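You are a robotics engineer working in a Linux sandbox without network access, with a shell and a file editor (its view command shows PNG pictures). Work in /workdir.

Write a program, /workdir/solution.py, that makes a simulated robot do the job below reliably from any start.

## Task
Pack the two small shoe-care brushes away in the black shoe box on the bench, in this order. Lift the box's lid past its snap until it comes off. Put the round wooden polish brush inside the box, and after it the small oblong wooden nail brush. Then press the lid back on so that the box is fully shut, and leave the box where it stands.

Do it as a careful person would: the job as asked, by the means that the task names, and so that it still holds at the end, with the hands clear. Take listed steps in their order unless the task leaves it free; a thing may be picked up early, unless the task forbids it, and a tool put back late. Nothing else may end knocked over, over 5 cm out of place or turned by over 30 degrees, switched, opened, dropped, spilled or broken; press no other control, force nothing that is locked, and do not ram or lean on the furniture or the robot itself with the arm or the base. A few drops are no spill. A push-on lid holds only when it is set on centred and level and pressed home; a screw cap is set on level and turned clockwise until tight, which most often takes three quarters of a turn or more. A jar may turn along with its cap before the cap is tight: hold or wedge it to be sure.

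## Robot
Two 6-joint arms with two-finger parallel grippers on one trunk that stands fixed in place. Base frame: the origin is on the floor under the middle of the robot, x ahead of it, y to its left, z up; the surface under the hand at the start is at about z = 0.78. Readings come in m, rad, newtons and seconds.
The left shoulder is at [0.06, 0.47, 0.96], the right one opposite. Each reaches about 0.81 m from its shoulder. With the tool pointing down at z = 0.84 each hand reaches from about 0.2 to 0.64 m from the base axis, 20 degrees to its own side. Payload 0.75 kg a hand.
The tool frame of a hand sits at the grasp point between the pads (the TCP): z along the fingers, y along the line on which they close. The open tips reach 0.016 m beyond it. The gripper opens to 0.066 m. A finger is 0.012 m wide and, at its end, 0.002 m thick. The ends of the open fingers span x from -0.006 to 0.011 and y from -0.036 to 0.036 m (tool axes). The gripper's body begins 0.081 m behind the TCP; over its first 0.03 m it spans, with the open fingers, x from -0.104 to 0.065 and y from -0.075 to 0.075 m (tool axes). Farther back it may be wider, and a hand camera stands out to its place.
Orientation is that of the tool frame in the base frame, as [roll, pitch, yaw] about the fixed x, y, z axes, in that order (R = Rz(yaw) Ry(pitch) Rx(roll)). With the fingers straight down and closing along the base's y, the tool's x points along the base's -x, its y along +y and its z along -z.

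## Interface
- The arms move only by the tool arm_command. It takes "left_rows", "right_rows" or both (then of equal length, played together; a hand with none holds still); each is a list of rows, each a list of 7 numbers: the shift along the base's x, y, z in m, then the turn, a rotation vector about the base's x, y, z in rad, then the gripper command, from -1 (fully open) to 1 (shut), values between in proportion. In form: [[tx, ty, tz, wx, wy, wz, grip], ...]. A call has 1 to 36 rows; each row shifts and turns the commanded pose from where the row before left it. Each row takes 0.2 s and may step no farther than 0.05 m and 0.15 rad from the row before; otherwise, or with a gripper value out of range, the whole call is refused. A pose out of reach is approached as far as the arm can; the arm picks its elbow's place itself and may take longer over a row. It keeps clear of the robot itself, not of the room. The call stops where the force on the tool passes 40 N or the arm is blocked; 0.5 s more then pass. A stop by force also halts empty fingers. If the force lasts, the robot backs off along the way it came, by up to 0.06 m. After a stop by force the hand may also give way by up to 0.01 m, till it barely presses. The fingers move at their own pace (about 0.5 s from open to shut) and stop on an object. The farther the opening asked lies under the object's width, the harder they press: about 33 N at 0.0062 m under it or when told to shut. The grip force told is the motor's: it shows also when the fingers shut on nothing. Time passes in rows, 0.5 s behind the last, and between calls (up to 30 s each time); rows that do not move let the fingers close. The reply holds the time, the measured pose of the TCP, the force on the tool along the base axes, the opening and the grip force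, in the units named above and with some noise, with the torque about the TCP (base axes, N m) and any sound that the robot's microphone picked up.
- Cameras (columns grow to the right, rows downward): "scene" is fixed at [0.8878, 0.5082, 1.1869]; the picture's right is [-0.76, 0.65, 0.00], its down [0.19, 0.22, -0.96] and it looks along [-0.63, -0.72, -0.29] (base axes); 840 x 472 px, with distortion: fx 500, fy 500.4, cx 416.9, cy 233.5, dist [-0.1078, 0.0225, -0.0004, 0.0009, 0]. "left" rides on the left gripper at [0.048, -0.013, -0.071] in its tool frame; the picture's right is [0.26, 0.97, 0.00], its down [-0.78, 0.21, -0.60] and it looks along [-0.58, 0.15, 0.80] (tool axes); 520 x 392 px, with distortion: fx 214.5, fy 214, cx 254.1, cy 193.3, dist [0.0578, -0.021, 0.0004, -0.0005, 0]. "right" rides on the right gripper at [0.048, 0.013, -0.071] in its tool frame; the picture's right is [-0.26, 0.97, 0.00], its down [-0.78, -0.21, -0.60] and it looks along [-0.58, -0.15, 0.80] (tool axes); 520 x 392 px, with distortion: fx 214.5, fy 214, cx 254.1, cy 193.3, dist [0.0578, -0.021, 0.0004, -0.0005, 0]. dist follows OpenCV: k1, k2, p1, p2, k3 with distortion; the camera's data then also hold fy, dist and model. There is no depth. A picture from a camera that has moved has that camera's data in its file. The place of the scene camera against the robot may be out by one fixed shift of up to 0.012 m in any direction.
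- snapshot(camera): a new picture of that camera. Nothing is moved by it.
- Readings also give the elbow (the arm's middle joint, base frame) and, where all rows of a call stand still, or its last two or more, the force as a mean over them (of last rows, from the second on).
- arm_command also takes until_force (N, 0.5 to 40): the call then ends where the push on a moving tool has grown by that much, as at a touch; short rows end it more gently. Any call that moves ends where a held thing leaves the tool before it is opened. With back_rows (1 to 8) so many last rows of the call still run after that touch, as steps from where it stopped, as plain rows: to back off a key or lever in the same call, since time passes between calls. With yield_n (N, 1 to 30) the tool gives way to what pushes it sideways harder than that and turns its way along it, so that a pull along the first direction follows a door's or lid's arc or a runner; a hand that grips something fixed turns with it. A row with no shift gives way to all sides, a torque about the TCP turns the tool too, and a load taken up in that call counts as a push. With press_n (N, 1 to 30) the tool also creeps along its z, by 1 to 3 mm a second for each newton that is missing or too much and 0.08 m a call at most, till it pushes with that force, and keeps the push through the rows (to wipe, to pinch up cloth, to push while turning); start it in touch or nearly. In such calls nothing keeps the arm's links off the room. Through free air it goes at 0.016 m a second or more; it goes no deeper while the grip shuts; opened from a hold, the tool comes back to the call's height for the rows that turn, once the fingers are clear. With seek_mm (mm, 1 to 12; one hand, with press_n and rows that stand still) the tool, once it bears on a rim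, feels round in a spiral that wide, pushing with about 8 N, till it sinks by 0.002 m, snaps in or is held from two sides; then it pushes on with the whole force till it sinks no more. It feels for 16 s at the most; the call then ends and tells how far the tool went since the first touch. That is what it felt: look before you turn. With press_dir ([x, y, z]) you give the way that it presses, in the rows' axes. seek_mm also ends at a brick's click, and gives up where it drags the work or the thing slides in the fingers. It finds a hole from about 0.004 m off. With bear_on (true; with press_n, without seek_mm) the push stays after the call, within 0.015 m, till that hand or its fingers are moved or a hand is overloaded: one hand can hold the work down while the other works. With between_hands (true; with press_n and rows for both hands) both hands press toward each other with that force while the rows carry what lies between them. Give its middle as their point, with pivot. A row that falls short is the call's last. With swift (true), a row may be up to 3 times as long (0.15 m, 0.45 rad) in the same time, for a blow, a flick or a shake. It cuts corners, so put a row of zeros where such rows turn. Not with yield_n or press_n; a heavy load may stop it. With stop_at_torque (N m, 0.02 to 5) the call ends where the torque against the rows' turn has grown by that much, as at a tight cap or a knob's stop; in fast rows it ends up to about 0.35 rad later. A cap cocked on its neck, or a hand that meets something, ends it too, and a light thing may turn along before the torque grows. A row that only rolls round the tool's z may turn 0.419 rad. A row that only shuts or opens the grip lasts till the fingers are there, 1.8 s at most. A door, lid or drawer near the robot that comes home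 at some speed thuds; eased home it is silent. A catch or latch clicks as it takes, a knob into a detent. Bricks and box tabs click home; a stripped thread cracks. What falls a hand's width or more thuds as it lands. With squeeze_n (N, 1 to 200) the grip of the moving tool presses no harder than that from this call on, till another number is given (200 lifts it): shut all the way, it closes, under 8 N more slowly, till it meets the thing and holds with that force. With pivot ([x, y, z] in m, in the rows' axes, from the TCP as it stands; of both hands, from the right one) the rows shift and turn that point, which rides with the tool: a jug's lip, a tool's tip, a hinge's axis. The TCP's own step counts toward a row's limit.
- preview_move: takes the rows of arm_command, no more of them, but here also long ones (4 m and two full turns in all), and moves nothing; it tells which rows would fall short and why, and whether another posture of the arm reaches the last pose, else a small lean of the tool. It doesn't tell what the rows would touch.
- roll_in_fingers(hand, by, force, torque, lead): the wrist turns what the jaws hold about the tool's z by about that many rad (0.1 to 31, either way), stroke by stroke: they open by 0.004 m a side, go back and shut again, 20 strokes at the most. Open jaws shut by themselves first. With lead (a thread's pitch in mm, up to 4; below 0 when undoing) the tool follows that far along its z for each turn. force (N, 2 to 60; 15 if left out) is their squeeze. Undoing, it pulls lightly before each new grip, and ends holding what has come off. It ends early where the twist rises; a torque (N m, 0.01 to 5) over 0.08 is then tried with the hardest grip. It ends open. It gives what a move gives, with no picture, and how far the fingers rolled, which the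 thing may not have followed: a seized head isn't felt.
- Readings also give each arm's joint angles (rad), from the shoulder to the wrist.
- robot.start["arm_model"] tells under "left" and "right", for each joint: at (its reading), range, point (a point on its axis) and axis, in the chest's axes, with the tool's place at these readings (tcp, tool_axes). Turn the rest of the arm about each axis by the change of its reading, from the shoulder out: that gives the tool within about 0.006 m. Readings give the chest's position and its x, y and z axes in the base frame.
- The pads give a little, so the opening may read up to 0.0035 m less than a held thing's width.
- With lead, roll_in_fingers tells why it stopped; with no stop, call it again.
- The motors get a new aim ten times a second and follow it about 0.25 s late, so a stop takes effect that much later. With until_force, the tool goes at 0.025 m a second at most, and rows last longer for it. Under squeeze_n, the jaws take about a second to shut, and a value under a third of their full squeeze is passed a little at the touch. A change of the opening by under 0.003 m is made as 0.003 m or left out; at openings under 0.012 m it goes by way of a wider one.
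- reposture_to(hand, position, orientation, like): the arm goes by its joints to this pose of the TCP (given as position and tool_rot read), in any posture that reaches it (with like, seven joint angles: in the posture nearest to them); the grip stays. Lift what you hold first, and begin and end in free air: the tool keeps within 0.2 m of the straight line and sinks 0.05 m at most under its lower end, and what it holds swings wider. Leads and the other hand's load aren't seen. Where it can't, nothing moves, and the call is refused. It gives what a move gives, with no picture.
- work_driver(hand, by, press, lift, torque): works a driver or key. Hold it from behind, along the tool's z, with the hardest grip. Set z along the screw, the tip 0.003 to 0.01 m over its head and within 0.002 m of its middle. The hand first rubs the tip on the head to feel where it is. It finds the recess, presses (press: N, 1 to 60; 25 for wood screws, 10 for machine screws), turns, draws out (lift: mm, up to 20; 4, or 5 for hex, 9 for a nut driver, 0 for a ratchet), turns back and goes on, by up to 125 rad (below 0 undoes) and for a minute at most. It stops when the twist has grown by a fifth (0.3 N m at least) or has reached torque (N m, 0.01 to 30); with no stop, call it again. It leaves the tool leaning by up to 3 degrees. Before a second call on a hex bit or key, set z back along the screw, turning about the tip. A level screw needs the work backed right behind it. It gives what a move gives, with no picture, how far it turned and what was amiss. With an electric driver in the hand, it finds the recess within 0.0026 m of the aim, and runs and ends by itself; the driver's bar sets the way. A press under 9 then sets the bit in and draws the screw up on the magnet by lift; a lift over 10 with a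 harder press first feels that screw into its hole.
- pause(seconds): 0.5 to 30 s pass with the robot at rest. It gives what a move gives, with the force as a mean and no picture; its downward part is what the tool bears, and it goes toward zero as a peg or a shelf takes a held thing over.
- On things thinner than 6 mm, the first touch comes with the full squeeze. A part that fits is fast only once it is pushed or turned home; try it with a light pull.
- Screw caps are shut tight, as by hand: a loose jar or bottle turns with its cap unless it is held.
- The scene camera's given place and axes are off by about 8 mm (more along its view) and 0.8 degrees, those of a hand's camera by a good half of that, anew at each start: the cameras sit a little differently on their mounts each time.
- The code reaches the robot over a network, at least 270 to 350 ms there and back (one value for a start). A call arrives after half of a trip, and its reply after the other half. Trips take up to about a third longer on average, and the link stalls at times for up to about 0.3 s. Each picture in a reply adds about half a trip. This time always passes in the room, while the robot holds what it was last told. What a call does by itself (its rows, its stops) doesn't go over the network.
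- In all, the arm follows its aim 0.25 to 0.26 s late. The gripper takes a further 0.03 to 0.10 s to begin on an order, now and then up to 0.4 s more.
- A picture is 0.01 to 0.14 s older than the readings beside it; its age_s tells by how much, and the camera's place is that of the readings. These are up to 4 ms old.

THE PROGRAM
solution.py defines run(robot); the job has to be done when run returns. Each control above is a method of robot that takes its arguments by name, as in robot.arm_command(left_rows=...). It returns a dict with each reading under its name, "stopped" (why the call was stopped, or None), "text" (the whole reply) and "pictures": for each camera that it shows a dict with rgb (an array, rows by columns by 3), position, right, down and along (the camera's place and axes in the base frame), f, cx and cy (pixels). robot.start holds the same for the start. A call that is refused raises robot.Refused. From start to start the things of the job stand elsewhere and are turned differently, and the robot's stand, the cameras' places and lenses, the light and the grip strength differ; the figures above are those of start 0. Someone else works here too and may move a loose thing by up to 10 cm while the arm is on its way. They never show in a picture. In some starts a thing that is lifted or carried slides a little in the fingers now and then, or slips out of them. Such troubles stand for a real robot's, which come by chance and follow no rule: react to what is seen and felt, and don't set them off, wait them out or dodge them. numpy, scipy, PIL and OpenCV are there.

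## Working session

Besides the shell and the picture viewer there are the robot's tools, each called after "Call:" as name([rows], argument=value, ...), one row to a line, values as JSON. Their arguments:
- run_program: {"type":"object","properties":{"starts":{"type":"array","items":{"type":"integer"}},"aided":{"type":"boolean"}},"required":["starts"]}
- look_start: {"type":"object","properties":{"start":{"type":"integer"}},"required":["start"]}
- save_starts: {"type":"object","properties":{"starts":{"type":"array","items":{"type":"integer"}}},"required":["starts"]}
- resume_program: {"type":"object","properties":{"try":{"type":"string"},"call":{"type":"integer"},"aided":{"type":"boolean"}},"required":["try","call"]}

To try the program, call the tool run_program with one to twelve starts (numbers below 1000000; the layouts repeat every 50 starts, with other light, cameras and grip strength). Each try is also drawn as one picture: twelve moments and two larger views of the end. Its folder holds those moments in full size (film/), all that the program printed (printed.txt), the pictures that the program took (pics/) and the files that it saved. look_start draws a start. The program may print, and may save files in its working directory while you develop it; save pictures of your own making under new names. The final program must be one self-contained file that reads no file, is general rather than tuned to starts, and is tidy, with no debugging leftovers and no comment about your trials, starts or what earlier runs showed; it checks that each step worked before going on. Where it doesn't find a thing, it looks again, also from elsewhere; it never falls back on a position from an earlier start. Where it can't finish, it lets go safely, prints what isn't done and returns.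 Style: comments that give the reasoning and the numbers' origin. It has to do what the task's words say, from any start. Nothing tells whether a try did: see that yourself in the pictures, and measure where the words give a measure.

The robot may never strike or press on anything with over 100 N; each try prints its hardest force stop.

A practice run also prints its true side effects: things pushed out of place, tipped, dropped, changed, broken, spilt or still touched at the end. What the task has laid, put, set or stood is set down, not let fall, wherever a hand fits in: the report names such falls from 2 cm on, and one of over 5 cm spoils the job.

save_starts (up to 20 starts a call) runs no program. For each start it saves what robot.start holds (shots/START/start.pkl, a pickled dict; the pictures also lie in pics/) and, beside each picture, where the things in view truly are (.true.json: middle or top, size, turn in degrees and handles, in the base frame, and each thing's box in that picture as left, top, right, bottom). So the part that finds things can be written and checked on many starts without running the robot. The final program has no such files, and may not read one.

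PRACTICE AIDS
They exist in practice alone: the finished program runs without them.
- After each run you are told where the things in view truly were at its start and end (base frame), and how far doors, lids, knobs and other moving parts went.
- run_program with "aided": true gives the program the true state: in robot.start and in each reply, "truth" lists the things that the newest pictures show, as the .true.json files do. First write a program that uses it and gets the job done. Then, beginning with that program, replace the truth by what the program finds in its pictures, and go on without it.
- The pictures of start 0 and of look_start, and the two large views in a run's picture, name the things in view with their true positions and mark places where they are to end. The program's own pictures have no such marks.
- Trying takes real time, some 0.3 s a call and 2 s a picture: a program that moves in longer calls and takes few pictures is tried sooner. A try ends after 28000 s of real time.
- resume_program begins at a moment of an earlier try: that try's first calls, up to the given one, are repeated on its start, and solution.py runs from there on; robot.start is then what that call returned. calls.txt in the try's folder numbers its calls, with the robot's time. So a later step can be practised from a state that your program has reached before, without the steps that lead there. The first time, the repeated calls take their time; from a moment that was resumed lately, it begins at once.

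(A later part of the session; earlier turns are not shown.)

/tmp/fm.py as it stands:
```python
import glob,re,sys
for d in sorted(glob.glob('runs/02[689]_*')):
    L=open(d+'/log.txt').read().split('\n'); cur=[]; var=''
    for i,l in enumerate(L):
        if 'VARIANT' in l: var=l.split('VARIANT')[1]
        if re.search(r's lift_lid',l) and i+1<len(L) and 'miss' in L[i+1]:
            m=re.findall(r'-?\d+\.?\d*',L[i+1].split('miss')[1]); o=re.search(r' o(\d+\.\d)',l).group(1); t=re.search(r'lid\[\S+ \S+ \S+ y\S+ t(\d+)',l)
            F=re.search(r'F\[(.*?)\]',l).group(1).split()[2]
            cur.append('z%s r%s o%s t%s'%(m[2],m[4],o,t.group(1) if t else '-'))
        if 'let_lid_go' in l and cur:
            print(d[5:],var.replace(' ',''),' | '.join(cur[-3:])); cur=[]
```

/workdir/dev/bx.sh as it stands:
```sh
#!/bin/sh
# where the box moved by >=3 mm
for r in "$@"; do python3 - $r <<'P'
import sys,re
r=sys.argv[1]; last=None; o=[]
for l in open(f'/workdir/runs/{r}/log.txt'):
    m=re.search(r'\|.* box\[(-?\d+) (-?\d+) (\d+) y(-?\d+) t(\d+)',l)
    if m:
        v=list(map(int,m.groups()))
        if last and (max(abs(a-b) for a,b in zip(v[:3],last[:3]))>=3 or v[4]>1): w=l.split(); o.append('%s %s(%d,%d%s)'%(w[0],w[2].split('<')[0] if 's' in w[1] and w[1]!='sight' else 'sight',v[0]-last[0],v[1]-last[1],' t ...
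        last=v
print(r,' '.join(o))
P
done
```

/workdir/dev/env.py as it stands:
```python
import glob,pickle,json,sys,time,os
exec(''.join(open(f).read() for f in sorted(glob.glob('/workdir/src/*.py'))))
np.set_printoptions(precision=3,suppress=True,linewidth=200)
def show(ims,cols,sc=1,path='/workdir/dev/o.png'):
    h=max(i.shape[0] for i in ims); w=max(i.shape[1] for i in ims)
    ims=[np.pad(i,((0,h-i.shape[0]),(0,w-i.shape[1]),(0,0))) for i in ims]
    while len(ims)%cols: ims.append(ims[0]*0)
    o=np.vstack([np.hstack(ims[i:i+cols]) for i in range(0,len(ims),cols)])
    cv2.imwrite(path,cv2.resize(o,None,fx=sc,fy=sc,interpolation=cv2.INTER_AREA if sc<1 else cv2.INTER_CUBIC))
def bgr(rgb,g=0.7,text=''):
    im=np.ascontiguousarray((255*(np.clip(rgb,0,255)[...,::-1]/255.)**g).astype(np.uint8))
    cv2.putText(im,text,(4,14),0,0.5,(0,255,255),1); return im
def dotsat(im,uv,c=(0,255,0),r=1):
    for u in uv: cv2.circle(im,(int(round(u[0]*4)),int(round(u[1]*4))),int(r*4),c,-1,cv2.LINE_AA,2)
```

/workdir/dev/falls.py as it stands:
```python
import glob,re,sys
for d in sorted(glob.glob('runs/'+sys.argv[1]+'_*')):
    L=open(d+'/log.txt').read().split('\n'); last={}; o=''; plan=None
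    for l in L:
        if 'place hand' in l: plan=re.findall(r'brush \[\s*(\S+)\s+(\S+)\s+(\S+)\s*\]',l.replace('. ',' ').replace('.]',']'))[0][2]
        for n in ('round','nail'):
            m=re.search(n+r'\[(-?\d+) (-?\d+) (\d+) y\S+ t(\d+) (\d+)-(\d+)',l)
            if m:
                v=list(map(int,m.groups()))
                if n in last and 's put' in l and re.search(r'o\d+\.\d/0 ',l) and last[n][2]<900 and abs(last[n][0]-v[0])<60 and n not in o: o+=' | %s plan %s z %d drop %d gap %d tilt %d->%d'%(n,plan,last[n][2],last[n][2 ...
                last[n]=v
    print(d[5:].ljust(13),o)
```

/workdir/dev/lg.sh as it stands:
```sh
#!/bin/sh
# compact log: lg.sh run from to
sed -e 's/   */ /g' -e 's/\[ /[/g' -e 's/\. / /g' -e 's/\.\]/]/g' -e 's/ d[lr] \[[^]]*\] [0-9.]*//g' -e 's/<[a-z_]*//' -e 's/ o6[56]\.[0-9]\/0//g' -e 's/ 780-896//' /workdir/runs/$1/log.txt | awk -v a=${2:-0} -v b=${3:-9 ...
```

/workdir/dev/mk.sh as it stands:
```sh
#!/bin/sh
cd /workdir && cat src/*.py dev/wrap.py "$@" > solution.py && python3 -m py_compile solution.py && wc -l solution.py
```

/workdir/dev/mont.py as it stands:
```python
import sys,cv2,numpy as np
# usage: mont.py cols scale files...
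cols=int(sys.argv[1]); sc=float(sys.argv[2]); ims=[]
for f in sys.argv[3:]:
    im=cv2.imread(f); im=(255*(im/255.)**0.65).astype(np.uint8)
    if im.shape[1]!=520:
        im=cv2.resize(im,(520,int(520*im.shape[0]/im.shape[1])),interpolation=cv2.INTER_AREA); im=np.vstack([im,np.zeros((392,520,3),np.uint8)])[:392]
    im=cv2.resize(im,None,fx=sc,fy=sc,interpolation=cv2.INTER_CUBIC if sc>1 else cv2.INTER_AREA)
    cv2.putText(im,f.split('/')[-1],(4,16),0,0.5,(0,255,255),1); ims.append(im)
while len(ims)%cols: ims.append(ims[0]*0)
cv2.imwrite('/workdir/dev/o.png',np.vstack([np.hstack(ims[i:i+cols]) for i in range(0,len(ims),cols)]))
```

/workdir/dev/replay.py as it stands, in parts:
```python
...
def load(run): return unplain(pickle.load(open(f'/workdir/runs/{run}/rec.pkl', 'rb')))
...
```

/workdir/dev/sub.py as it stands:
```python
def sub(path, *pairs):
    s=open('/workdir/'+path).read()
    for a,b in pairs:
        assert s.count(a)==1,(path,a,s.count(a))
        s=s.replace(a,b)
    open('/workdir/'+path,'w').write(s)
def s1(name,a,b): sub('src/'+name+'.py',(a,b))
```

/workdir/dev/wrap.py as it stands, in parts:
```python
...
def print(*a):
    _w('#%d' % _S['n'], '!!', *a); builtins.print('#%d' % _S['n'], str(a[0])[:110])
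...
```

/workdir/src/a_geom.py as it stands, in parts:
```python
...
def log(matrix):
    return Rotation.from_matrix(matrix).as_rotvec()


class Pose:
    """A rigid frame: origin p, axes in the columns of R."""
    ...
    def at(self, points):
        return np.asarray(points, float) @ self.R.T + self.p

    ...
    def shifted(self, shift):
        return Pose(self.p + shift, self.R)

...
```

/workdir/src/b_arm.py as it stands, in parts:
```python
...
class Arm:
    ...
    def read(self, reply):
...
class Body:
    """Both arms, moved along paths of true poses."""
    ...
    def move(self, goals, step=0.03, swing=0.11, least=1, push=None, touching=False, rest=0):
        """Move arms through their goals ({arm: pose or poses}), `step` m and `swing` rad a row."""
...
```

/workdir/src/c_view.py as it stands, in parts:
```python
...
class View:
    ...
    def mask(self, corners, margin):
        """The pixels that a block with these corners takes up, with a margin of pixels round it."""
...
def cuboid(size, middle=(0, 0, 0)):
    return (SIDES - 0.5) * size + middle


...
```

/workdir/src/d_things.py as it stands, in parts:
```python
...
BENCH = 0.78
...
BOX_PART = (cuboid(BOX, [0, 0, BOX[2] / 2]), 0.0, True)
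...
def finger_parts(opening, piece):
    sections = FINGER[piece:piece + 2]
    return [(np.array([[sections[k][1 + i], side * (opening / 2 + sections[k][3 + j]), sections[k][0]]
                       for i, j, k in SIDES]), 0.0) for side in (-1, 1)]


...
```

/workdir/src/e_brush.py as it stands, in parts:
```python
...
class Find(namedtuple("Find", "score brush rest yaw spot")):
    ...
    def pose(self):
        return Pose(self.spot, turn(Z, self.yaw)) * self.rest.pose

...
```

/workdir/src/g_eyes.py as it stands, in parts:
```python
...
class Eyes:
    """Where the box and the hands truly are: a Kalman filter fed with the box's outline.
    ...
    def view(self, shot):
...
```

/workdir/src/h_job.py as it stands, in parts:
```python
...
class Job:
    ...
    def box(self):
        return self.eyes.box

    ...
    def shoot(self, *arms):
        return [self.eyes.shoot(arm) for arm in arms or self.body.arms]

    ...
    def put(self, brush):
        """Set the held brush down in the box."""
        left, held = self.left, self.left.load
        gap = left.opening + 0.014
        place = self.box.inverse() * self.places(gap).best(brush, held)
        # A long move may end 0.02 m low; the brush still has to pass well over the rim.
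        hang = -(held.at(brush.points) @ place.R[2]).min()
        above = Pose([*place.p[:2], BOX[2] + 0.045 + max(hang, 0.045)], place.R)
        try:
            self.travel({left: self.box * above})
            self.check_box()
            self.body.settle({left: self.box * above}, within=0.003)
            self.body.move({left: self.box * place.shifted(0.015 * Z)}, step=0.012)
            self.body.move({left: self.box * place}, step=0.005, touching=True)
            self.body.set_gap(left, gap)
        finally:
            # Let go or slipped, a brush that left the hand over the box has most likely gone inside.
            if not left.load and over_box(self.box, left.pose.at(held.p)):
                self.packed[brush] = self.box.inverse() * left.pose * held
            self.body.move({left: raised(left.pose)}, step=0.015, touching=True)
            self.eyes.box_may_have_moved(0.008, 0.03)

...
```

```bash
cd /workdir; export OMP_NUM_THREADS=1 OPENBLAS_NUM_THREADS=1; cat > /tmp/ed.py <<'E'
from sub import s1 as sub
sub('h_job','''            self.body.move({left: self.box * place}, step=0.005, touching=True)
''','''            # The stretched arm stops about 0.004 m short, and a light touch does no harm.
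            self.body.move({left: self.box * place.shifted(-0.004 * Z)}, step=0.005, touching=True)
''')
E
cd dev; PYTHONPATH=. python3 /tmp/ed.py; cd ..; python3 dev/p2.py 0.0255 1 2 3 4 6 7 9 12 18| cut -c1-150; python3 /tmp/fm.py >/dev/null; sed -i 's/02\[689\]/030/' /tmp/fm.py; python3 /tmp/fm.py; sh dev/bx.sh 030_start114 030_start55 030_start67 030_start108
```

```text
1 [ 0.46 -0.05] round grip [0.542 0.161 0.837] lean10 off 0.000 place [-0.026  0.061  0.067] lean10 fall 0.007 gap 0.007 tilt 0 2.0 0.8s
1 [ 0.46 -0.05] nail  grip [0.285 0.152 0.808] lean 0 off 0.014 place [0.028 0.116 0.041] lean 7 fall 0.009 gap 0.005 tilt 7 2.0 3.7s
2 [ 0.46 -0.1 ] round grip [0.58  0.183 0.837] lean20 off 0.000 place [-0.026  0.056  0.06 ] lean20 fall 0.000 gap 0.000 tilt 0 1.5 0.7s
2 [ 0.46 -0.1 ] nail  grip [0.319 0.198 0.806] lean20 off 0.014 place [0.021 0.117 0.051] lean18 fall 0.016 gap 0.001 tilt 28 1.5 3.9s
3 [ 0.46 -0.1 ] round grip [0.607 0.101 0.837] lean30 off 0.000 place [-0.024  0.053  0.062] lean23 fall 0.002 gap 0.000 tilt 7 1.4 0.5s
3 [ 0.46 -0.1 ] nail  grip [0.391 0.256 0.806] lean20 off 0.014 place [0.017 0.115 0.05 ] lean16 fall 0.014 gap 0.000 tilt 26 1.5 5.3s
4 [ 0.46 -0.05] round grip [0.647 0.196 0.837] lean20 off 0.000 place [0.001 0.055 0.063] lean18 fall 0.003 gap 0.002 tilt 2 2.3 0.7s
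4 [ 0.46 -0.05] nail  grip [0.44  0.272 0.807] lean10 off 0.014 place [-0.036  0.113  0.042] lean10 fall 0.008 gap -0.000 tilt 14 2.3 5.1s
6 [ 0.51 -0.1 ] round grip [0.578 0.171 0.836] lean16 off 0.000 place [-0.052  0.08   0.072] lean14 fall 0.012 gap 0.012 tilt 1 1.6 0.9s
6 [ 0.51 -0.1 ] nail  grip [0.379 0.103 0.809] lean40 off 0.031 place [-0.01   0.112  0.069] lean16 fall 0.023 gap 0.004 tilt 34 1.6 2.1s
7 [ 0.46 -0.05] round grip [0.566 0.31  0.837] lean20 off 0.000 place [0.001 0.054 0.063] lean18 fall 0.003 gap 0.003 tilt 2 2.1 0.8s
7 [ 0.46 -0.05] nail  grip [0.416 0.267 0.807] lean10 off 0.014 place [0.041 0.115 0.046] lean16 fall 0.012 gap 0.001 tilt 21 2.3 2.2s
9 [ 0.46 -0.05] round grip [0.518 0.193 0.837] lean20 off 0.000 place [-0.014  0.054  0.063] lean18 fall 0.003 gap 0.002 tilt 2 1.9 0.8s
9 [ 0.46 -0.05] nail  grip [0.361 0.233 0.808] lean 0 off 0.014 place [0.029 0.115 0.038] lean 9 fall 0.005 gap 0.001 tilt 9 2.2 3.8s
12 [ 0.46 -0.05] round grip [0.626 0.158 0.837] lean30 off 0.000 place [-0.016  0.051  0.062] lean20 fall 0.003 gap -0.000 tilt 10 2.2 0.7s
12 [ 0.46 -0.05] nail  grip [0.324 0.202 0.807] lean10 off 0.014 place [0.029 0.116 0.04 ] lean 4 fall 0.007 gap 0.000 tilt 10 2.3 4.0s
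18 [ 0.46 -0.05] round grip [0.536 0.147 0.837] lean10 off 0.000 place [-0.02   0.062  0.067] lean10 fall 0.007 gap 0.007 tilt 0 2.1 0.8s
18 [ 0.46 -0.05] nail  grip [0.31  0.272 0.808] lean 0 off 0.014 place [0.027 0.115 0.037] lean 8 fall 0.005 gap 0.001 tilt 8 2.0 4.2s
030_start103  z1 r-0.3 o34.7 t3 | z-1 r0.2 o34.7 t6
030_start108  z1 r-0.7 o34.6 t4 | z-1 r0.1 o34.6 t6
030_start114  z4 r-1. o34.9 t5 | z2 r-0.2 o34.9 t7
030_start119  z0 r-0.5 o34.7 t4 | z2 r-0.1 o34.7 t6
030_start15  z2 r-0.6 o34.7 t2 | z-1 r-0.2 o34.7 t6
030_start50  z1 r-0.8 o34.8 t5 | z0 r0.2 o34.8 t7
030_start55  z-2 r-0.1 o34.7 t5 | z0 r-0.1 o34.7 t7
030_start56  z2 r-0.6 o34.7 t4 | z0 r0.1 o34.7 t6
030_start62  z4 r-1.3 o35.0 t5 | z1 r-0.1 o35.0 t7
030_start63  z-1 r-0.8 o34.8 t4 | z-1 r-0. o34.8 t6
030_start67  z0 r-0.9 o34.8 t4 | z0 r-0. o34.8 t6
030_start68  z1 r-0.6 o34.8 t5 | z0 r0. o34.8 t7
030_start114 #17 pry(5,0 t3) #18 pry(1,0 t4) #19 pry(0,0 t1) #32 pinch_lid(0,3) #42 lift_lid(-4,-1) #120 push_lid(0,5)
030_start55 #14 pry(0,4) #17 pry(6,1 t2) #18 pry(2,0 t3) #19 pry(2,-1) #125 push_lid(0,5)
030_start67 #17 pry(5,1 t3) #18 pry(4,1 t6) #19 pry(-1,-2) #32 pinch_lid(0,3) #39 guide_lid_down(3,0) #120 push_lid(0,5)
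030_start108 #14 pry(0,3) #17 pry(7,1 t2) #18 pry(1,1 t4) #19 pry(0,-2) #44 lift_lid(-3,0) #122 push_lid(0,10) #134 press_lid(-3,-2)
```

```bash
cd /workdir; sh dev/mk.sh; cp -r src old/src031
```

```text
1841 solution.py
```

Call:
run_program(starts=[119,50,164,14,169,113,105,117,106,151,152,154], aided=true)

```text
start 119: the program ran to its end; ended at 295 s after 142 calls; force stops 0; side effects: none; picture: runs/031_start119/film.png
truly, at the start (base frame, m): shoe box middle [0.46, -0.15, 0.838], turned -90.0 degrees; round polish brush middle [0.565, 0.051, 0.811], turned 3.0 degrees; nail brush middle [0.353, 0.089, 0.797], turned -53.0 degrees; box lid middle [0.46, -0.15, 0.882], turned -90.0 degrees
truly, at the end (base frame, m): shoe box middle [0.464, -0.152, 0.838], turned -90.0 degrees; box lid middle [0.464, -0.152, 0.882], turned -90.0 degrees
truly, parts that move: left bench drawer slides from 0 (shut) to 320 (open) mm: 0 at the start, 0 to 0 on the way, 0 at the end
#74 Setback: the round polish brush is not where it was
#142 Done.

start 50: the program ran to its end; ended at 280 s after 136 calls; force stops 1, the hardest at 40 N; side effects: none; picture: runs/031_start50/film.png
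truly, at the start (base frame, m): shoe box middle [0.51, -0.1, 0.838], turned -90.0 degrees; round polish brush middle [0.572, 0.146, 0.811], turned 137.0 degrees; nail brush middle [0.475, 0.135, 0.797], turned 118.0 degrees; box lid middle [0.51, -0.1, 0.882], turned -90.0 degrees
truly, at the end (base frame, m): shoe box middle [0.516, -0.1, 0.838], turned -89.0 degrees; box lid middle [0.516, -0.1, 0.882], turned -89.0 degrees
truly, parts that move: left bench drawer slides from 0 (shut) to 320 (open) mm: 0 at the start, 0 to 0 on the way, 0 at the end
#136 Done.

start 164: the program ran to its end; ended at 273 s after 133 calls; force stops 0; side effects: round polish brush was let fall 2 cm into its place; picture: runs/031_start164/film.png
truly, at the start (base frame, m): shoe box middle [0.51, -0.15, 0.838], turned -90.0 degrees; round polish brush middle [0.605, 0.058, 0.811], turned 24.0 degrees; nail brush middle [0.572, 0.17, 0.797], turned -169.0 degrees; box lid middle [0.51, -0.15, 0.882], turned -90.0 degrees
truly, at the end (base frame, m): shoe box middle [0.509, -0.143, 0.838], turned -89.0 degrees; box lid middle [0.509, -0.143, 0.882], turned -89.0 degrees
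truly, parts that move: left bench drawer slides from 0 (shut) to 320 (open) mm: 0 at the start, 0 to 0 on the way, 0 at the end; right bench drawer slides from 0 (shut) to 320 (open) mm: 0 at the start, 0 to 0 on the way, 0 at the end
#133 Done.

start 14: the program ran to its end; ended at 276 s after 132 calls; force stops 0; side effects: nail brush was let fall 3 cm into its place; picture: runs/031_start14/film.png
truly, at the start (base frame, m): shoe box middle [0.51, -0.15, 0.838], turned -90.0 degrees; round polish brush middle [0.605, 0.058, 0.811], turned 24.0 degrees; nail brush middle [0.572, 0.17, 0.797], turned -169.0 degrees; box lid middle [0.51, -0.15, 0.882], turned -90.0 degrees
truly, at the end (base frame, m): shoe box middle [0.511, -0.144, 0.838], turned -90.0 degrees; box lid middle [0.511, -0.144, 0.882], turned -90.0 degrees
truly, parts that move: left bench drawer slides from 0 (shut) to 320 (open) mm: 0 at the start, 0 to 0 on the way, 0 at the end
#132 Done.

start 169: the program ran to its end; ended at 178 s after 91 calls; force stops 0; side effects: none; picture: runs/031_start169/film.png
truly, at the start (base frame, m): shoe box middle [0.46, -0.15, 0.838], turned -90.0 degrees; round polish brush middle [0.565, 0.051, 0.811], turned 3.0 degrees; nail brush middle [0.353, 0.089, 0.797], turned -53.0 degrees; box lid middle [0.46, -0.15, 0.882], turned -90.0 degrees
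truly, at the end (base frame, m): shoe box middle [0.46, -0.15, 0.838], turned -90.0 degrees; round polish brush middle [0.565, 0.051, 0.811], turned 3.0 degrees; nail brush middle [0.353, 0.089, 0.797], turned -53.0 degrees; box lid middle [0.46, -0.15, 0.882], turned -90.0 degrees; black school shoe middle [0.61, 0.338, 0.822], turned -89.0 degrees; black school shoe middle [0.622, 0.451, 0.823], turned -87.0 degrees
#9 Setback: the shoe box was not found
#18 Setback: the shoe box was not found
#27 Setback: the shoe box was not found
#36 Setback: the shoe box was not found
#45 Setback: the shoe box was not found
#54 Setback: the shoe box was not found
#63 Setback: the shoe box was not found
#72 Setback: the shoe box was not found
#81 Setback: the shoe box was not found
#90 Setback: the shoe box was not found
#91 Not done: take the lid off; put the round polish brush in; put the nail brush in; press the lid back on

start 113: the program ran to its end; ended at 281 s after 133 calls; force stops 0; side effects: none; picture: runs/031_start113/film.png
truly, at the start (base frame, m): shoe box middle [0.46, -0.15, 0.838], turned -90.0 degrees; round polish brush middle [0.505, 0.221, 0.811], turned -42.0 degrees; nail brush middle [0.528, 0.106, 0.797], turned -107.0 degrees; box lid middle [0.46, -0.15, 0.882], turned -90.0 degrees
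truly, at the end (base frame, m): shoe box middle [0.465, -0.15, 0.838], turned -90.0 degrees; box lid middle [0.465, -0.15, 0.882], turned -90.0 degrees
#133 Done.

start 105: the program ran to its end; ended at 290 s after 139 calls; force stops 0; side effects: none; picture: runs/031_start105/film.png
truly, at the start (base frame, m): shoe box middle [0.51, -0.1, 0.838], turned -90.0 degrees; round polish brush middle [0.586, 0.233, 0.811], turned 57.0 degrees; nail brush middle [0.34, 0.21, 0.797], turned -31.0 degrees; box lid middle [0.51, -0.1, 0.882], turned -90.0 degrees
truly, at the end (base frame, m): shoe box middle [0.511, -0.095, 0.838], turned -89.0 degrees; box lid middle [0.511, -0.095, 0.882], turned -89.0 degrees
truly, parts that move: right bench drawer slides from 0 (shut) to 320 (open) mm: 0 at the start, 0 to 0 on the way, 0 at the end; left bench drawer slides from 0 (shut) to 320 (open) mm: 0 at the start, 0 to 0 on the way, 0 at the end
#73 Setback: the round polish brush is not where it was
#139 Done.

start 117: the program ran to its end; ended at 285 s after 135 calls; force stops 0; side effects: none; picture: runs/031_start117/film.png
truly, at the start (base frame, m): shoe box middle [0.51, -0.1, 0.838], turned -90.0 degrees; round polish brush middle [0.637, 0.165, 0.811], turned 93.0 degrees; nail brush middle [0.501, 0.193, 0.797], turned 92.0 degrees; box lid middle [0.51, -0.1, 0.882], turned -90.0 degrees
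truly, at the end (base frame, m): shoe box middle [0.513, -0.095, 0.838], turned -90.0 degrees; box lid middle [0.513, -0.095, 0.882], turned -90.0 degrees
truly, parts that move: right bench drawer slides from 0 (shut) to 320 (open) mm: 0 at the start, 0 to 0 on the way, 0 at the end; left bench drawer slides from 0 (shut) to 320 (open) mm: 0 at the start, 0 to 0 on the way, 0 at the end
#135 Done.

start 106: the program ran to its end; ended at 282 s after 136 calls; force stops 0; side effects: none; picture: runs/031_start106/film.png
truly, at the start (base frame, m): shoe box middle [0.51, -0.1, 0.838], turned -90.0 degrees; round polish brush middle [0.575, 0.17, 0.811], turned 170.0 degrees; nail brush middle [0.367, 0.073, 0.797], turned 68.0 degrees; box lid middle [0.51, -0.1, 0.882], turned -90.0 degrees; crumb of dried mud middle [0.565, -0.77, 0.786], turned -50.0 degrees; crumb of dried mud middle [0.556, -0.847, 0.787], turned 30.0 degrees; crumb of dried mud middle [0.577, -0.819, 0.785], turned -10.0 degrees
truly, at the end (base frame, m): shoe box middle [0.513, -0.097, 0.838], turned -89.0 degrees; box lid middle [0.513, -0.097, 0.882], turned -88.0 degrees
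truly, parts that move: left bench drawer slides from 0 (shut) to 320 (open) mm: 0 at the start, 0 to 0 on the way, 0 at the end
#136 Done.

start 151: the program ran to its end; ended at 262 s after 130 calls; force stops 0; side effects: none; picture: runs/031_start151/film.png
truly, at the start (base frame, m): shoe box middle [0.46, -0.05, 0.838], turned -90.0 degrees; round polish brush middle [0.542, 0.164, 0.811], turned 26.0 degrees; nail brush middle [0.268, 0.145, 0.797], turned 22.0 degrees; box lid middle [0.46, -0.05, 0.882], turned -90.0 degrees
truly, at the end (base frame, m): shoe box middle [0.462, -0.046, 0.838], turned -90.0 degrees; box lid middle [0.462, -0.046, 0.882], turned -90.0 degrees
#130 Done.

start 152: the program ran to its end; ended at 273 s after 134 calls; force stops 0; side effects: none; picture: runs/031_start152/film.png
truly, at the start (base frame, m): shoe box middle [0.46, -0.1, 0.838], turned -90.0 degrees; round polish brush middle [0.579, 0.183, 0.811], turned -55.0 degrees; nail brush middle [0.299, 0.2, 0.797], turned 173.0 degrees; box lid middle [0.46, -0.1, 0.882], turned -90.0 degrees
truly, at the end (base frame, m): shoe box middle [0.462, -0.096, 0.838], turned -90.0 degrees; box lid middle [0.462, -0.096, 0.882], turned -90.0 degrees
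#134 Done.

start 154: the program ran to its end; ended at 304 s after 146 calls; force stops 0; side effects: none; picture: runs/031_start154/film.png
truly, at the start (base frame, m): shoe box middle [0.46, -0.05, 0.838], turned -90.0 degrees; round polish brush middle [0.646, 0.196, 0.811], turned -56.0 degrees; nail brush middle [0.437, 0.291, 0.797], turned -82.0 degrees; box lid middle [0.46, -0.05, 0.882], turned -90.0 degrees
truly, at the end (base frame, m): shoe box middle [0.468, -0.048, 0.838], turned -91.0 degrees; box lid middle [0.468, -0.048, 0.882], turned -90.0 degrees
#75 Setback: the round polish brush is not where it was
#146 Done.
```

```bash
cd /workdir; sh dev/lg.sh 031_start169 0 20 150 | head -50; grep -B3 -A3 "stopped" runs/031_start50/log.txt | sed 's/  */ /g' | cut -c1-220; python3 dev/falls.py 031; ls runs/031_start169/*.jpg | head -20
```

```text
#0 sight [53] [0.46] s2.8 box [450 -145] y-0.2 | lid[460 -150 882 y-90 t0 864-900] box[460 -150 838 y-90 t0] round[565 51 811 y3 t0 780-842] nail[353 
#1 4s travel L[379 350 1011] F[1 -1 6] R[379 -350 1006] F[1 0 7] | 
#3 mount [82] [0.55] [1 -1.2 -1.5 0.4 0.2 0.1]
#3 mount [118] [0.66] [-0.6 0.7 0.8 0.3 -0.5 0.8]
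#3 sight [79] [0.46] s1.9 box [450 -147] y1.6 | 
#4 10s travel L[301 200 1079] F[-12 11 -10] R[299 -200 1078] F[-10 -13 -10] | 
#6 sight [0] [0] s1.4 box [448 -146] y1.4 | 
#7 16s travel L[402 260 1109] F[-17 10 -13] R[401 -262 1108] F[-19 -11 -13] | 
#9 sight [0] [0] s2.8 box [449 -137] y-0.7 | 
#9 !! Setback: the shoe box was not found
#9 sight [52] [0.45] s2.3 box [446 -136] y1.1 | 
#9 sight [52] [0.46] s2.3 box [444 -152] y0.3 | 
#10 21s travel L[378 352 1013] F[16 -6 4] R[381 -350 1014] F[16 7 4] | 
#12 sight [79] [0.46] s2.6 box [449 -143] y1.8 | 
#12 sight [80] [0.47] s2.2 box [453 -146] y1.5 | 
#12 sight [103] [0.55] s4.0 box [444 -137] y2.5 | 
#13 27s travel L[299 198 1078] F[-10 12 -8] R[300 -198 1080] F[-11 -12 -9] | 
#15 sight [0] [0] s1.6 box [442 -131] y0.6 | 
#16 32s travel L[402 259 1108] F[-18 8 -11] R[401 -262 1108] F[-18 -9 -12] | 
#18 sight [0] [0] s2.5 box [448 -137] y-0.4 | 
#18 !! Setback: the shoe box was not found
#18 sight [55] [0.48] s2.2 box [445 -134] y1.2 | 
#18 sight [56] [0.49] s3.3 box [446 -117] y2.1 | 
#19 38s travel L[379 351 1014] F[18 -7 2] R[380 -349 1012] F[16 6 4] | 
end lid[460 -150 882 y-90 t0 864-900] box[460 -150 838 y-90 t0] round[565 51 811 y3 t0 780-842] nail[353 89 797 y-53 t0 780-814]
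#108 212s put<pack L[481 -27 859] F[ 6 -6 7] o35.0/29 | nail[476 -22 829 y-8 t50 780-878]
#108 miss [-1 -2 -2] [-0.4 -0.1 -0.6]
#109 214s put<pack L[481 -27 859] F[-17 22 -3] o49.0/0 | round[508 16 815 y175 t0 784-846] nail[485 -24 801 y-17 t0 784-818]
#110 >> ['stopped in row 5 (left hand): the force on the tool passed its limit at 40 N (the readings are from after the stop); the commanded pose is now the measured one']
#110 216s put<pack L[481 -25 909] F[-23 29 -5] o49.0/0 | 
#111 218s put<pack L[481 -31 998] F[ 12 -15 -2] o49.0/0 | 
#111 miss [0 4 2] [12.3 10.5 2.2]
031_start105   | round plan 825 z 817 drop 2 gap 0 tilt 3->0 | nail plan 825 z 827 drop 26 gap -5 tilt 48->0
031_start106   | round plan 832 z 828 drop 12 gap 7 tilt 12->3 | nail plan 825 z 829 drop 28 gap -6 tilt 55->180
031_start113   | round plan 837 z 830 drop 15 gap 14 tilt 2->0 | nail plan 827 z 827 drop 26 gap -5 tilt 52->0
031_start117   | round plan 834 z 834 drop 19 gap 15 tilt 7->0 | nail plan 828 z 828 drop 27 gap -5 tilt 51->0
031_start119   | round plan 831 z 829 drop 14 gap 11 tilt 8->0 | nail plan 843 z 839 drop 24 gap 9 tilt 41->21
031_start14    | round plan 842 z 836 drop 21 gap 15 tilt 11->0 | nail plan 836 z 837 drop 36 gap 3 tilt 60->0
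031_start151   | round plan 821 z 820 drop 5 gap 4 tilt 1->0 | nail plan 807 z 808 drop 7 gap -1 tilt 9->0
031_start152   | round plan 814 z 815 drop 0 gap 0 tilt 1->0 | nail plan 814 z 816 drop 15 gap -3 tilt 26->0
031_start154   | round plan 820 z 821 drop 6 gap -4 tilt 25->0 | nail plan 817 z 818 drop 17 gap -3 tilt 25->0
031_start164   | round plan 844 z 845 drop 30 gap 22 tilt 25->0 | nail plan 833 z 831 drop 30 gap -2 tilt 58->0
031_start169  
031_start50    | round plan 827 z 823 drop 8 gap 5 tilt 6->0 | nail plan 832 z 829 drop 28 gap -4 tilt 50->0
runs/031_start169/v000_1_left.jpg
runs/031_start169/v000_2_right.jpg
runs/031_start169/v003_3_left.jpg
runs/031_start169/v003_4_right.jpg
runs/031_start169/v006_5_left.jpg
runs/031_start169/v006_6_right.jpg
runs/031_start169/v009_10_right.jpg
runs/031_start169/v009_11_left.jpg
runs/031_start169/v009_12_right.jpg
runs/031_start169/v009_7_left.jpg
runs/031_start169/v009_8_right.jpg
runs/031_start169/v009_9_left.jpg
runs/031_start169/v012_13_left.jpg
runs/031_start169/v012_14_right.jpg
runs/031_start169/v012_15_left.jpg
runs/031_start169/v012_16_right.jpg
runs/031_start169/v012_17_left.jpg
runs/031_start169/v012_18_right.jpg
runs/031_start169/v015_19_left.jpg
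runs/031_start169/v015_20_right.jpg
```

```bash
cd /workdir; d=runs/031_start169; python3 dev/mont.py 3 1 $d/v000_1_left.jpg $d/v000_2_right.jpg $d/v003_3_left.jpg $d/v003_4_right.jpg $d/v006_5_left.jpg $d/v006_6_right.jpg; cat dev/replay.py
```

```text
# offline replay of recorded sights:  from dev/env.py namespace
exec(open('/workdir/dev/env.py').read())
import pickle, types, time
def unplain(x):
    if isinstance(x, (list, tuple)) and len(x) == 3 and isinstance(x[0], str) and x[0] == 'Pose': return Pose(x[1], x[2])
    if isinstance(x, dict): return {k: unplain(v) for k, v in x.items()}
    if isinstance(x, list): return [unplain(v) for v in x]
    return x
def load(run): return unplain(pickle.load(open(f'/workdir/runs/{run}/rec.pkl', 'rb')))
class FA:
    def __init__(s, side): s.side = side
    @property
    def pose(s): return s.reading.plus(s.J @ s.offset)
def rebuild(r):
    arms = {s: FA(s) for s in ('left', 'right')}
    for s, a in arms.items(): a.reading, a.J = r['arms'][s]; a.offset = r['offsets'][s]; a.load = r['loads'][s]
    e = Eyes.__new__(Eyes); e.body = types.SimpleNamespace(arms=tuple(arms.values()), **arms)
    e.mounts = {arms[s]: p for s, p in r['mounts'].items()}; e.slots = {arms['left']: slice(0, 6), arms['right']: slice(6, 12)}
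    e.box, e.covariance, e.lid = r['box'], r['cov'].copy(), r.get('lid', SHUT)
    e.given = {}
    shots = [Shot(**{**s, 'arm': arms[s['arm']]}) for s in r['shots']]
    for sh in shots: e.given[sh.arm] = sh.reading.inverse() * camera_frame(sh.picture)
    k = {x: (arms[y] if isinstance(y, str) else y) for x, y in r['k'].items()}
    return e, shots, k
def _bgr(v): return bgr(v.rgb,.65)
def overlay(v, things):
    im = _bgr(v); own, P, O, matt = outlines(v, things)
    S, free, wrong = edge_strengths(v, P, O * np.linalg.norm(P - v.camera.p, axis=1, keepdims=True) / v.K[0, 0], matt, 3)
    for u, st, fr, ow, wr in zip(v.pixels(P), S, free, own, wrong):
        if fr: cv2.circle(im, (int(u[0] * 4), int(u[1] * 4)), 10 if wr else 5, ((255, 255, 0) if ow else (0, 255, 0)) if st[2:5].max() > .1 and abs(st.argmax() - 3) < 2 else ((255, 0, 255) if ow else (0, 0, 255)), -1, cv2.LINE_AA, 2)
    return im
def grid(ims, cols):
    ims = list(ims)
    while len(ims) % cols: ims.append(ims[0] * 0)
    cv2.imwrite('/workdir/dev/o.png', np.vstack([np.hstack(ims[i:i + cols]) for i in range(0, len(ims), cols)]))
_fit=fit_outlines; LAST=[0]
def fit_outlines(views, things, movers):
    f=_fit(views, things, movers); LAST[0]=(views,things); return f
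def truth_rel(r):
    T=r['truth']; b,l=T['shoe box'],T['box lid']; R=turn(Z,b['yaw']+90)
    return R.T@(np.array(l['centre'])-b['centre']-[0,0,.044]), l['yaw']-b['yaw'], l['tilt']
def describe(e,s):
    o='%s %s s%.1f box %s y%.1f'%(s.hits.astype(int),np.round(s.shares,2),s.surprise,np.round(s.box.p[:2]*1000).astype(int),np.degrees(log(s.box.R)[2]))
    if s.lid is not None:
        h=e.body.right; lid=h.reading.plus(h.J@s.offsets[h])*s.lid if h.load else s.box*s.lid; rel=(s.box*SHUT).inverse()*lid
        o+=' lid %s %s'%(np.round(rel.p*1000).astype(int),np.round(np.degrees(log(rel.R)),1))
    return o
```

View /workdir/dev/o.png

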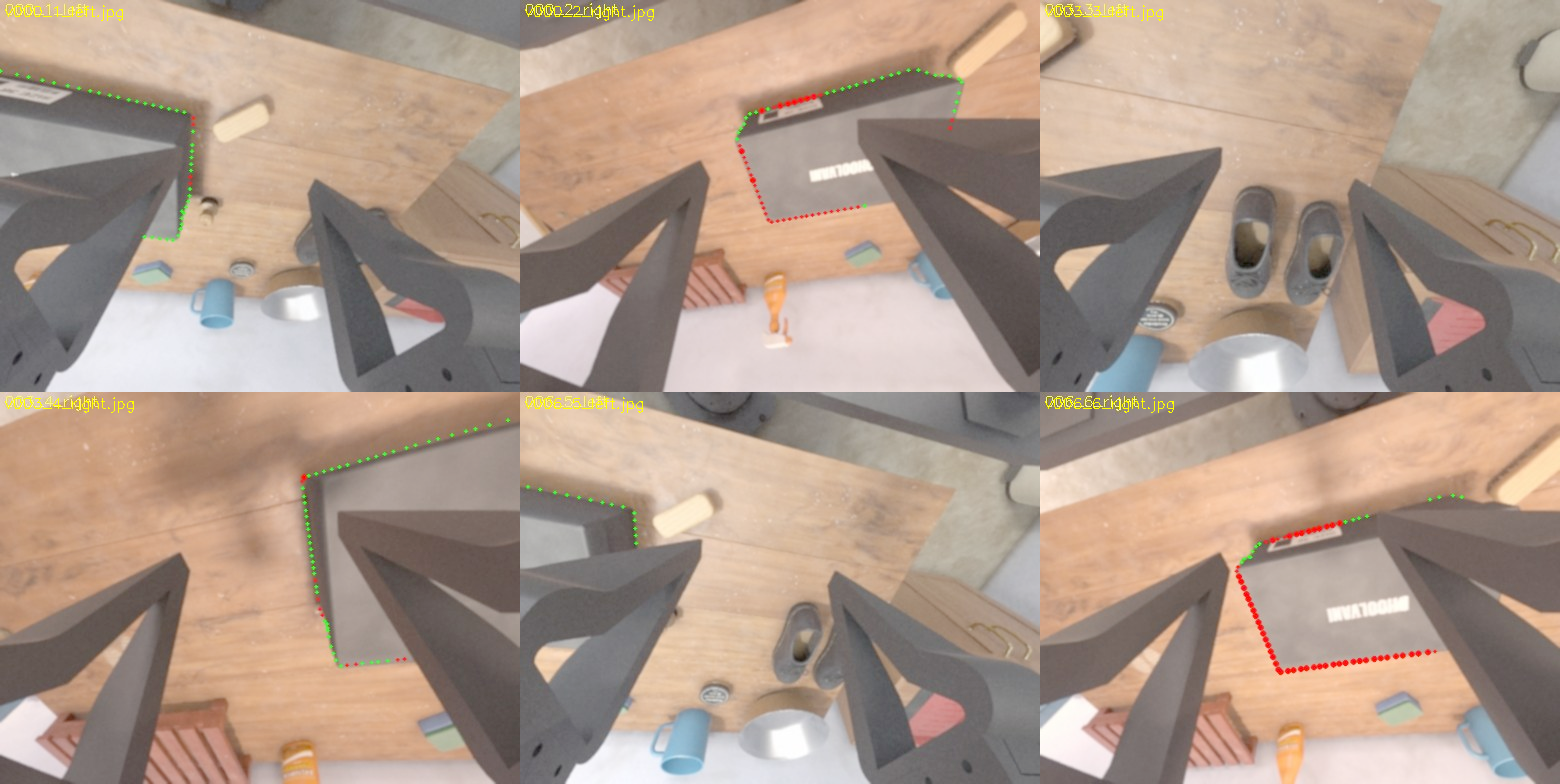

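Call:
save_starts(starts=[169,200,201,202,203,204,205,206,207,208,209,210,211,212,213,214,215,216,217,218])

```text
shots/169: start.pkl, pics/000_scene.true.json, pics/000_right.true.json, pics/000_left.true.json
shots/200: start.pkl, pics/000_scene.true.json, pics/000_right.true.json, pics/000_left.true.json
shots/201: start.pkl, pics/000_scene.true.json, pics/000_right.true.json, pics/000_left.true.json
shots/202: start.pkl, pics/000_scene.true.json, pics/000_right.true.json, pics/000_left.true.json
shots/203: start.pkl, pics/000_scene.true.json, pics/000_right.true.json, pics/000_left.true.json
shots/204: start.pkl, pics/000_scene.true.json, pics/000_right.true.json, pics/000_left.true.json
shots/205: start.pkl, pics/000_scene.true.json, pics/000_right.true.json, pics/000_left.true.json
shots/206: start.pkl, pics/000_scene.true.json, pics/000_right.true.json, pics/000_left.true.json
shots/207: start.pkl, pics/000_scene.true.json, pics/000_right.true.json, pics/000_left.true.json
shots/208: start.pkl, pics/000_scene.true.json, pics/000_right.true.json, pics/000_left.true.json
shots/209: start.pkl, pics/000_scene.true.json, pics/000_right.true.json, pics/000_left.true.json
shots/210: start.pkl, pics/000_scene.true.json, pics/000_right.true.json, pics/000_left.true.json
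shots/211: start.pkl, pics/000_scene.true.json, pics/000_right.true.json, pics/000_left.true.json
shots/212: start.pkl, pics/000_scene.true.json, pics/000_right.true.json, pics/000_left.true.json
shots/213: start.pkl, pics/000_scene.true.json, pics/000_right.true.json, pics/000_left.true.json
shots/214: start.pkl, pics/000_scene.true.json, pics/000_right.true.json, pics/000_left.true.json
shots/215: start.pkl, pics/000_scene.true.json, pics/000_right.true.json, pics/000_left.true.json
shots/216: start.pkl, pics/000_scene.true.json, pics/000_right.true.json, pics/000_left.true.json
shots/217: start.pkl, pics/000_scene.true.json, pics/000_right.true.json, pics/000_left.true.json
shots/218: start.pkl, pics/000_scene.true.json, pics/000_right.true.json, pics/000_left.true.json
```

```bash
cd /workdir; ls shots | wc -l; cat dev/env.py
```

```text
40
import glob,pickle,json,sys,time,os
exec(''.join(open(f).read() for f in sorted(glob.glob('/workdir/src/*.py'))))
np.set_printoptions(precision=3,suppress=True,linewidth=200)
def show(ims,cols,sc=1,path='/workdir/dev/o.png'):
    h=max(i.shape[0] for i in ims); w=max(i.shape[1] for i in ims)
    ims=[np.pad(i,((0,h-i.shape[0]),(0,w-i.shape[1]),(0,0))) for i in ims]
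    while len(ims)%cols: ims.append(ims[0]*0)
    o=np.vstack([np.hstack(ims[i:i+cols]) for i in range(0,len(ims),cols)])
    cv2.imwrite(path,cv2.resize(o,None,fx=sc,fy=sc,interpolation=cv2.INTER_AREA if sc<1 else cv2.INTER_CUBIC))
def bgr(rgb,g=0.7,text=''):
    im=np.ascontiguousarray((255*(np.clip(rgb,0,255)[...,::-1]/255.)**g).astype(np.uint8))
    cv2.putText(im,text,(4,14),0,0.5,(0,255,255),1); return im
def dotsat(im,uv,c=(0,255,0),r=1):
    for u in uv: cv2.circle(im,(int(round(u[0]*4)),int(round(u[1]*4))),int(r*4),c,-1,cv2.LINE_AA,2)
```

Call:
save_starts(starts=[250,251,252,253,254,255,256,257,258,259,260,261,262,263,264,265,266,267,268,269])

```text
shots/250: start.pkl, pics/000_scene.true.json, pics/000_right.true.json, pics/000_left.true.json
shots/251: start.pkl, pics/000_scene.true.json, pics/000_right.true.json, pics/000_left.true.json
shots/252: start.pkl, pics/000_scene.true.json, pics/000_right.true.json, pics/000_left.true.json
shots/253: start.pkl, pics/000_scene.true.json, pics/000_right.true.json, pics/000_left.true.json
shots/254: start.pkl, pics/000_scene.true.json, pics/000_right.true.json, pics/000_left.true.json
shots/255: start.pkl, pics/000_scene.true.json, pics/000_right.true.json, pics/000_left.true.json
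shots/256: start.pkl, pics/000_scene.true.json, pics/000_right.true.json, pics/000_left.true.json
shots/257: start.pkl, pics/000_scene.true.json, pics/000_right.true.json, pics/000_left.true.json
shots/258: start.pkl, pics/000_scene.true.json, pics/000_right.true.json, pics/000_left.true.json
shots/259: start.pkl, pics/000_scene.true.json, pics/000_right.true.json, pics/000_left.true.json
shots/260: start.pkl, pics/000_scene.true.json, pics/000_right.true.json, pics/000_left.true.json
shots/261: start.pkl, pics/000_scene.true.json, pics/000_right.true.json, pics/000_left.true.json
shots/262: start.pkl, pics/000_scene.true.json, pics/000_right.true.json, pics/000_left.true.json
shots/263: start.pkl, pics/000_scene.true.json, pics/000_right.true.json, pics/000_left.true.json
shots/264: start.pkl, pics/000_scene.true.json, pics/000_right.true.json, pics/000_left.true.json
shots/265: start.pkl, pics/000_scene.true.json, pics/000_right.true.json, pics/000_left.true.json
shots/266: start.pkl, pics/000_scene.true.json, pics/000_right.true.json, pics/000_left.true.json
shots/267: start.pkl, pics/000_scene.true.json, pics/000_right.true.json, pics/000_left.true.json
shots/268: start.pkl, pics/000_scene.true.json, pics/000_right.true.json, pics/000_left.true.json
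shots/269: start.pkl, pics/000_scene.true.json, pics/000_right.true.json, pics/000_left.true.json
```

Call:
save_starts(starts=[300,301,302,303,304,305,306,307,308,309,310,311,312,313,314,315,316,317,318,319])

```text
shots/300: start.pkl, pics/000_scene.true.json, pics/000_right.true.json, pics/000_left.true.json
shots/301: start.pkl, pics/000_scene.true.json, pics/000_right.true.json, pics/000_left.true.json
shots/302: start.pkl, pics/000_scene.true.json, pics/000_right.true.json, pics/000_left.true.json
shots/303: start.pkl, pics/000_scene.true.json, pics/000_right.true.json, pics/000_left.true.json
shots/304: start.pkl, pics/000_scene.true.json, pics/000_right.true.json, pics/000_left.true.json
shots/305: start.pkl, pics/000_scene.true.json, pics/000_right.true.json, pics/000_left.true.json
shots/306: start.pkl, pics/000_scene.true.json, pics/000_right.true.json, pics/000_left.true.json
shots/307: start.pkl, pics/000_scene.true.json, pics/000_right.true.json, pics/000_left.true.json
shots/308: start.pkl, pics/000_scene.true.json, pics/000_right.true.json, pics/000_left.true.json
shots/309: start.pkl, pics/000_scene.true.json, pics/000_right.true.json, pics/000_left.true.json
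shots/310: start.pkl, pics/000_scene.true.json, pics/000_right.true.json, pics/000_left.true.json
shots/311: start.pkl, pics/000_scene.true.json, pics/000_right.true.json, pics/000_left.true.json
shots/312: start.pkl, pics/000_scene.true.json, pics/000_right.true.json, pics/000_left.true.json
shots/313: start.pkl, pics/000_scene.true.json, pics/000_right.true.json, pics/000_left.true.json
shots/314: start.pkl, pics/000_scene.true.json, pics/000_right.true.json, pics/000_left.true.json
shots/315: start.pkl, pics/000_scene.true.json, pics/000_right.true.json, pics/000_left.true.json
shots/316: start.pkl, pics/000_scene.true.json, pics/000_right.true.json, pics/000_left.true.json
shots/317: start.pkl, pics/000_scene.true.json, pics/000_right.true.json, pics/000_left.true.json
shots/318: start.pkl, pics/000_scene.true.json, pics/000_right.true.json, pics/000_left.true.json
shots/319: start.pkl, pics/000_scene.true.json, pics/000_right.true.json, pics/000_left.true.json
```

Call:
save_starts(starts=[350,351,352,353,354,355,356,357,358,359,360,361,362,363,364,365,366,367,368,369])

```text
shots/350: start.pkl, pics/000_scene.true.json, pics/000_right.true.json, pics/000_left.true.json
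shots/351: start.pkl, pics/000_scene.true.json, pics/000_right.true.json, pics/000_left.true.json
shots/352: start.pkl, pics/000_scene.true.json, pics/000_right.true.json, pics/000_left.true.json
shots/353: start.pkl, pics/000_scene.true.json, pics/000_right.true.json, pics/000_left.true.json
shots/354: start.pkl, pics/000_scene.true.json, pics/000_right.true.json, pics/000_left.true.json
shots/355: start.pkl, pics/000_scene.true.json, pics/000_right.true.json, pics/000_left.true.json
shots/356: start.pkl, pics/000_scene.true.json, pics/000_right.true.json, pics/000_left.true.json
shots/357: start.pkl, pics/000_scene.true.json, pics/000_right.true.json, pics/000_left.true.json
shots/358: start.pkl, pics/000_scene.true.json, pics/000_right.true.json, pics/000_left.true.json
shots/359: start.pkl, pics/000_scene.true.json, pics/000_right.true.json, pics/000_left.true.json
shots/360: start.pkl, pics/000_scene.true.json, pics/000_right.true.json, pics/000_left.true.json
shots/361: start.pkl, pics/000_scene.true.json, pics/000_right.true.json, pics/000_left.true.json
shots/362: start.pkl, pics/000_scene.true.json, pics/000_right.true.json, pics/000_left.true.json
shots/363: start.pkl, pics/000_scene.true.json, pics/000_right.true.json, pics/000_left.true.json
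shots/364: start.pkl, pics/000_scene.true.json, pics/000_right.true.json, pics/000_left.true.json
shots/365: start.pkl, pics/000_scene.true.json, pics/000_right.true.json, pics/000_left.true.json
shots/366: start.pkl, pics/000_scene.true.json, pics/000_right.true.json, pics/000_left.true.json
shots/367: start.pkl, pics/000_scene.true.json, pics/000_right.true.json, pics/000_left.true.json
shots/368: start.pkl, pics/000_scene.true.json, pics/000_right.true.json, pics/000_left.true.json
shots/369: start.pkl, pics/000_scene.true.json, pics/000_right.true.json, pics/000_left.true.json
```

```bash
cd /workdir; export OMP_NUM_THREADS=1 OPENBLAS_NUM_THREADS=1; cat > dev/w1.py <<'E'
exec(open('/workdir/dev/env.py').read())
import types
rows=[]; ims=[]
for d in sorted(glob.glob('shots/*')):
    st=pickle.load(open(d+'/start.pkl','rb')); T={t['name']:t for c in ['scene','left','right'] for t in json.load(open(f'{d}/pics/000_{c}.true.json'))['things']}
    body=Body(types.SimpleNamespace(start=st)); e=Eyes(body); box=Pose([*T['shoe box']['centre'][:2],BENCH])
    for arm in body.arms:
        v=e.view(e.shoot(arm,st['pictures'][arm.side])); raw=st['pictures'][arm.side]['rgb'].astype(np.float32)
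        top=cv2.erode(v.mask(box.at(cuboid([.15,.27,0],.12*Z)),0)&v.free,np.ones((15,15)))>0
        if top.sum()<200: continue
        fm=np.zeros_like(v.free)
        for c,_ in finger_parts(.066,0): fm|=v.mask(v.pose.at(c),0)
        fm=cv2.erode(fm,np.ones((15,15)))>0
        f2=np.zeros_like(v.free)
        for c,_ in finger_parts(.066,1): f2|=v.mask(v.pose.at(c),0)
        f2=(cv2.erode(f2,np.ones((15,15)))>0)&~fm
        bench=cv2.erode(v.mask(cuboid([.08,.5,0],[.29,0,.78]),0)&v.free&(1-v.mask(box.at(BOX_PART[0]),15)),np.ones((5,5)))>0
        med=lambda m: np.median(raw[m],0)
        rat=lambda m: np.median(np.log((cv2.blur(raw,(5,5))[m]+1)/(cv2.blur(raw,(5,5))[m][:,1:2]+1)),0)[[0,2]]
        rows.append([int(d[6:]),arm.side=='left',med(top)[1],med(fm)[1],med(bench)[1],*rat(top),*rat(fm),*rat(f2),*rat(bench),np.median(v.brown[top]),np.median(v.light[top])])
A=np.array(rows); np.save('/tmp/A.npy',A)
names='start left topG fingG benchG topR topB f1R f1B f2R f2B benR benB topbrown toplight'.split()
for k,n in enumerate(names[2:],2): print(n.ljust(9),np.percentile(A[:,k],[0,5,25,50,75,95,100]))
for n,k in (('f1',7),('f2',9),('bench',11)): 
    D=A[:,5:7]-A[:,k:k+2]; print('top -',n,D.mean(0),D.std(0),np.abs(D-D.mean(0)).max(0))
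print(A[np.argsort(-A[:,13])[:8]][:,[0,1,2,3,4,5,6,7,8,13,14]])
E
python3 dev/w1.py
```

```text
topG      [ 45.   85.   93.  101.5 107.  122.9 150. ]
fingG     [21.   23.05 26.   28.   31.   36.   53.  ]
benchG    [ 65.    93.05 118.25 130.   143.   159.95 189.  ]
topR      [-0.078 -0.041 -0.01   0.012  0.038  0.072  0.185]
topB      [-0.116 -0.081 -0.048 -0.023  0.007  0.043  0.067]
f1R       [0.011 0.042 0.078 0.108 0.132 0.166 0.297]
f1B       [-0.18  -0.097 -0.065 -0.043 -0.02   0.012  0.044]
f2R       [-0.088 -0.017  0.018  0.044  0.072  0.113  0.223]
f2B       [-0.127 -0.057 -0.018  0.     0.02   0.052  0.12 ]
benR      [0.089 0.228 0.27  0.296 0.318 0.357 0.502]
benB      [-0.404 -0.357 -0.317 -0.293 -0.259 -0.225 -0.169]
topbrown  [0.    0.    0.    0.    0.014 0.127 0.386]
toplight  [0.053 0.176 0.211 0.237 0.268 0.346 0.43 ]
top - f1 [-0.093  0.023] [0.02  0.025] [0.091 0.066]
top - f2 [-0.032 -0.021] [0.022 0.03 ] [0.069 0.072]
top - bench [-0.28   0.269] [0.029 0.02 ] [0.166 0.111]
[[169.      0.     87.     27.    106.      0.185  -0.116   0.297  -0.127   0.386   0.43 ]
 [214.      0.    112.     29.    139.      0.09   -0.084   0.191  -0.097   0.22    0.406]
 [ 10.      0.    100.     27.    126.      0.111  -0.068   0.224  -0.099   0.203   0.36 ]
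 [366.      1.    106.     27.    143.      0.067  -0.105   0.166  -0.129   0.192   0.355]
 [355.      0.     93.     27.     97.      0.076  -0.103   0.15   -0.094   0.169   0.307]
 [  9.      0.     85.     22.    104.      0.112  -0.053   0.211  -0.058   0.136   0.274]
 [366.      0.    111.     26.    125.      0.061  -0.076   0.196  -0.123   0.136   0.348]
 [203.      0.    100.     28.    113.      0.07   -0.076   0.166  -0.082   0.133   0.313]]
```

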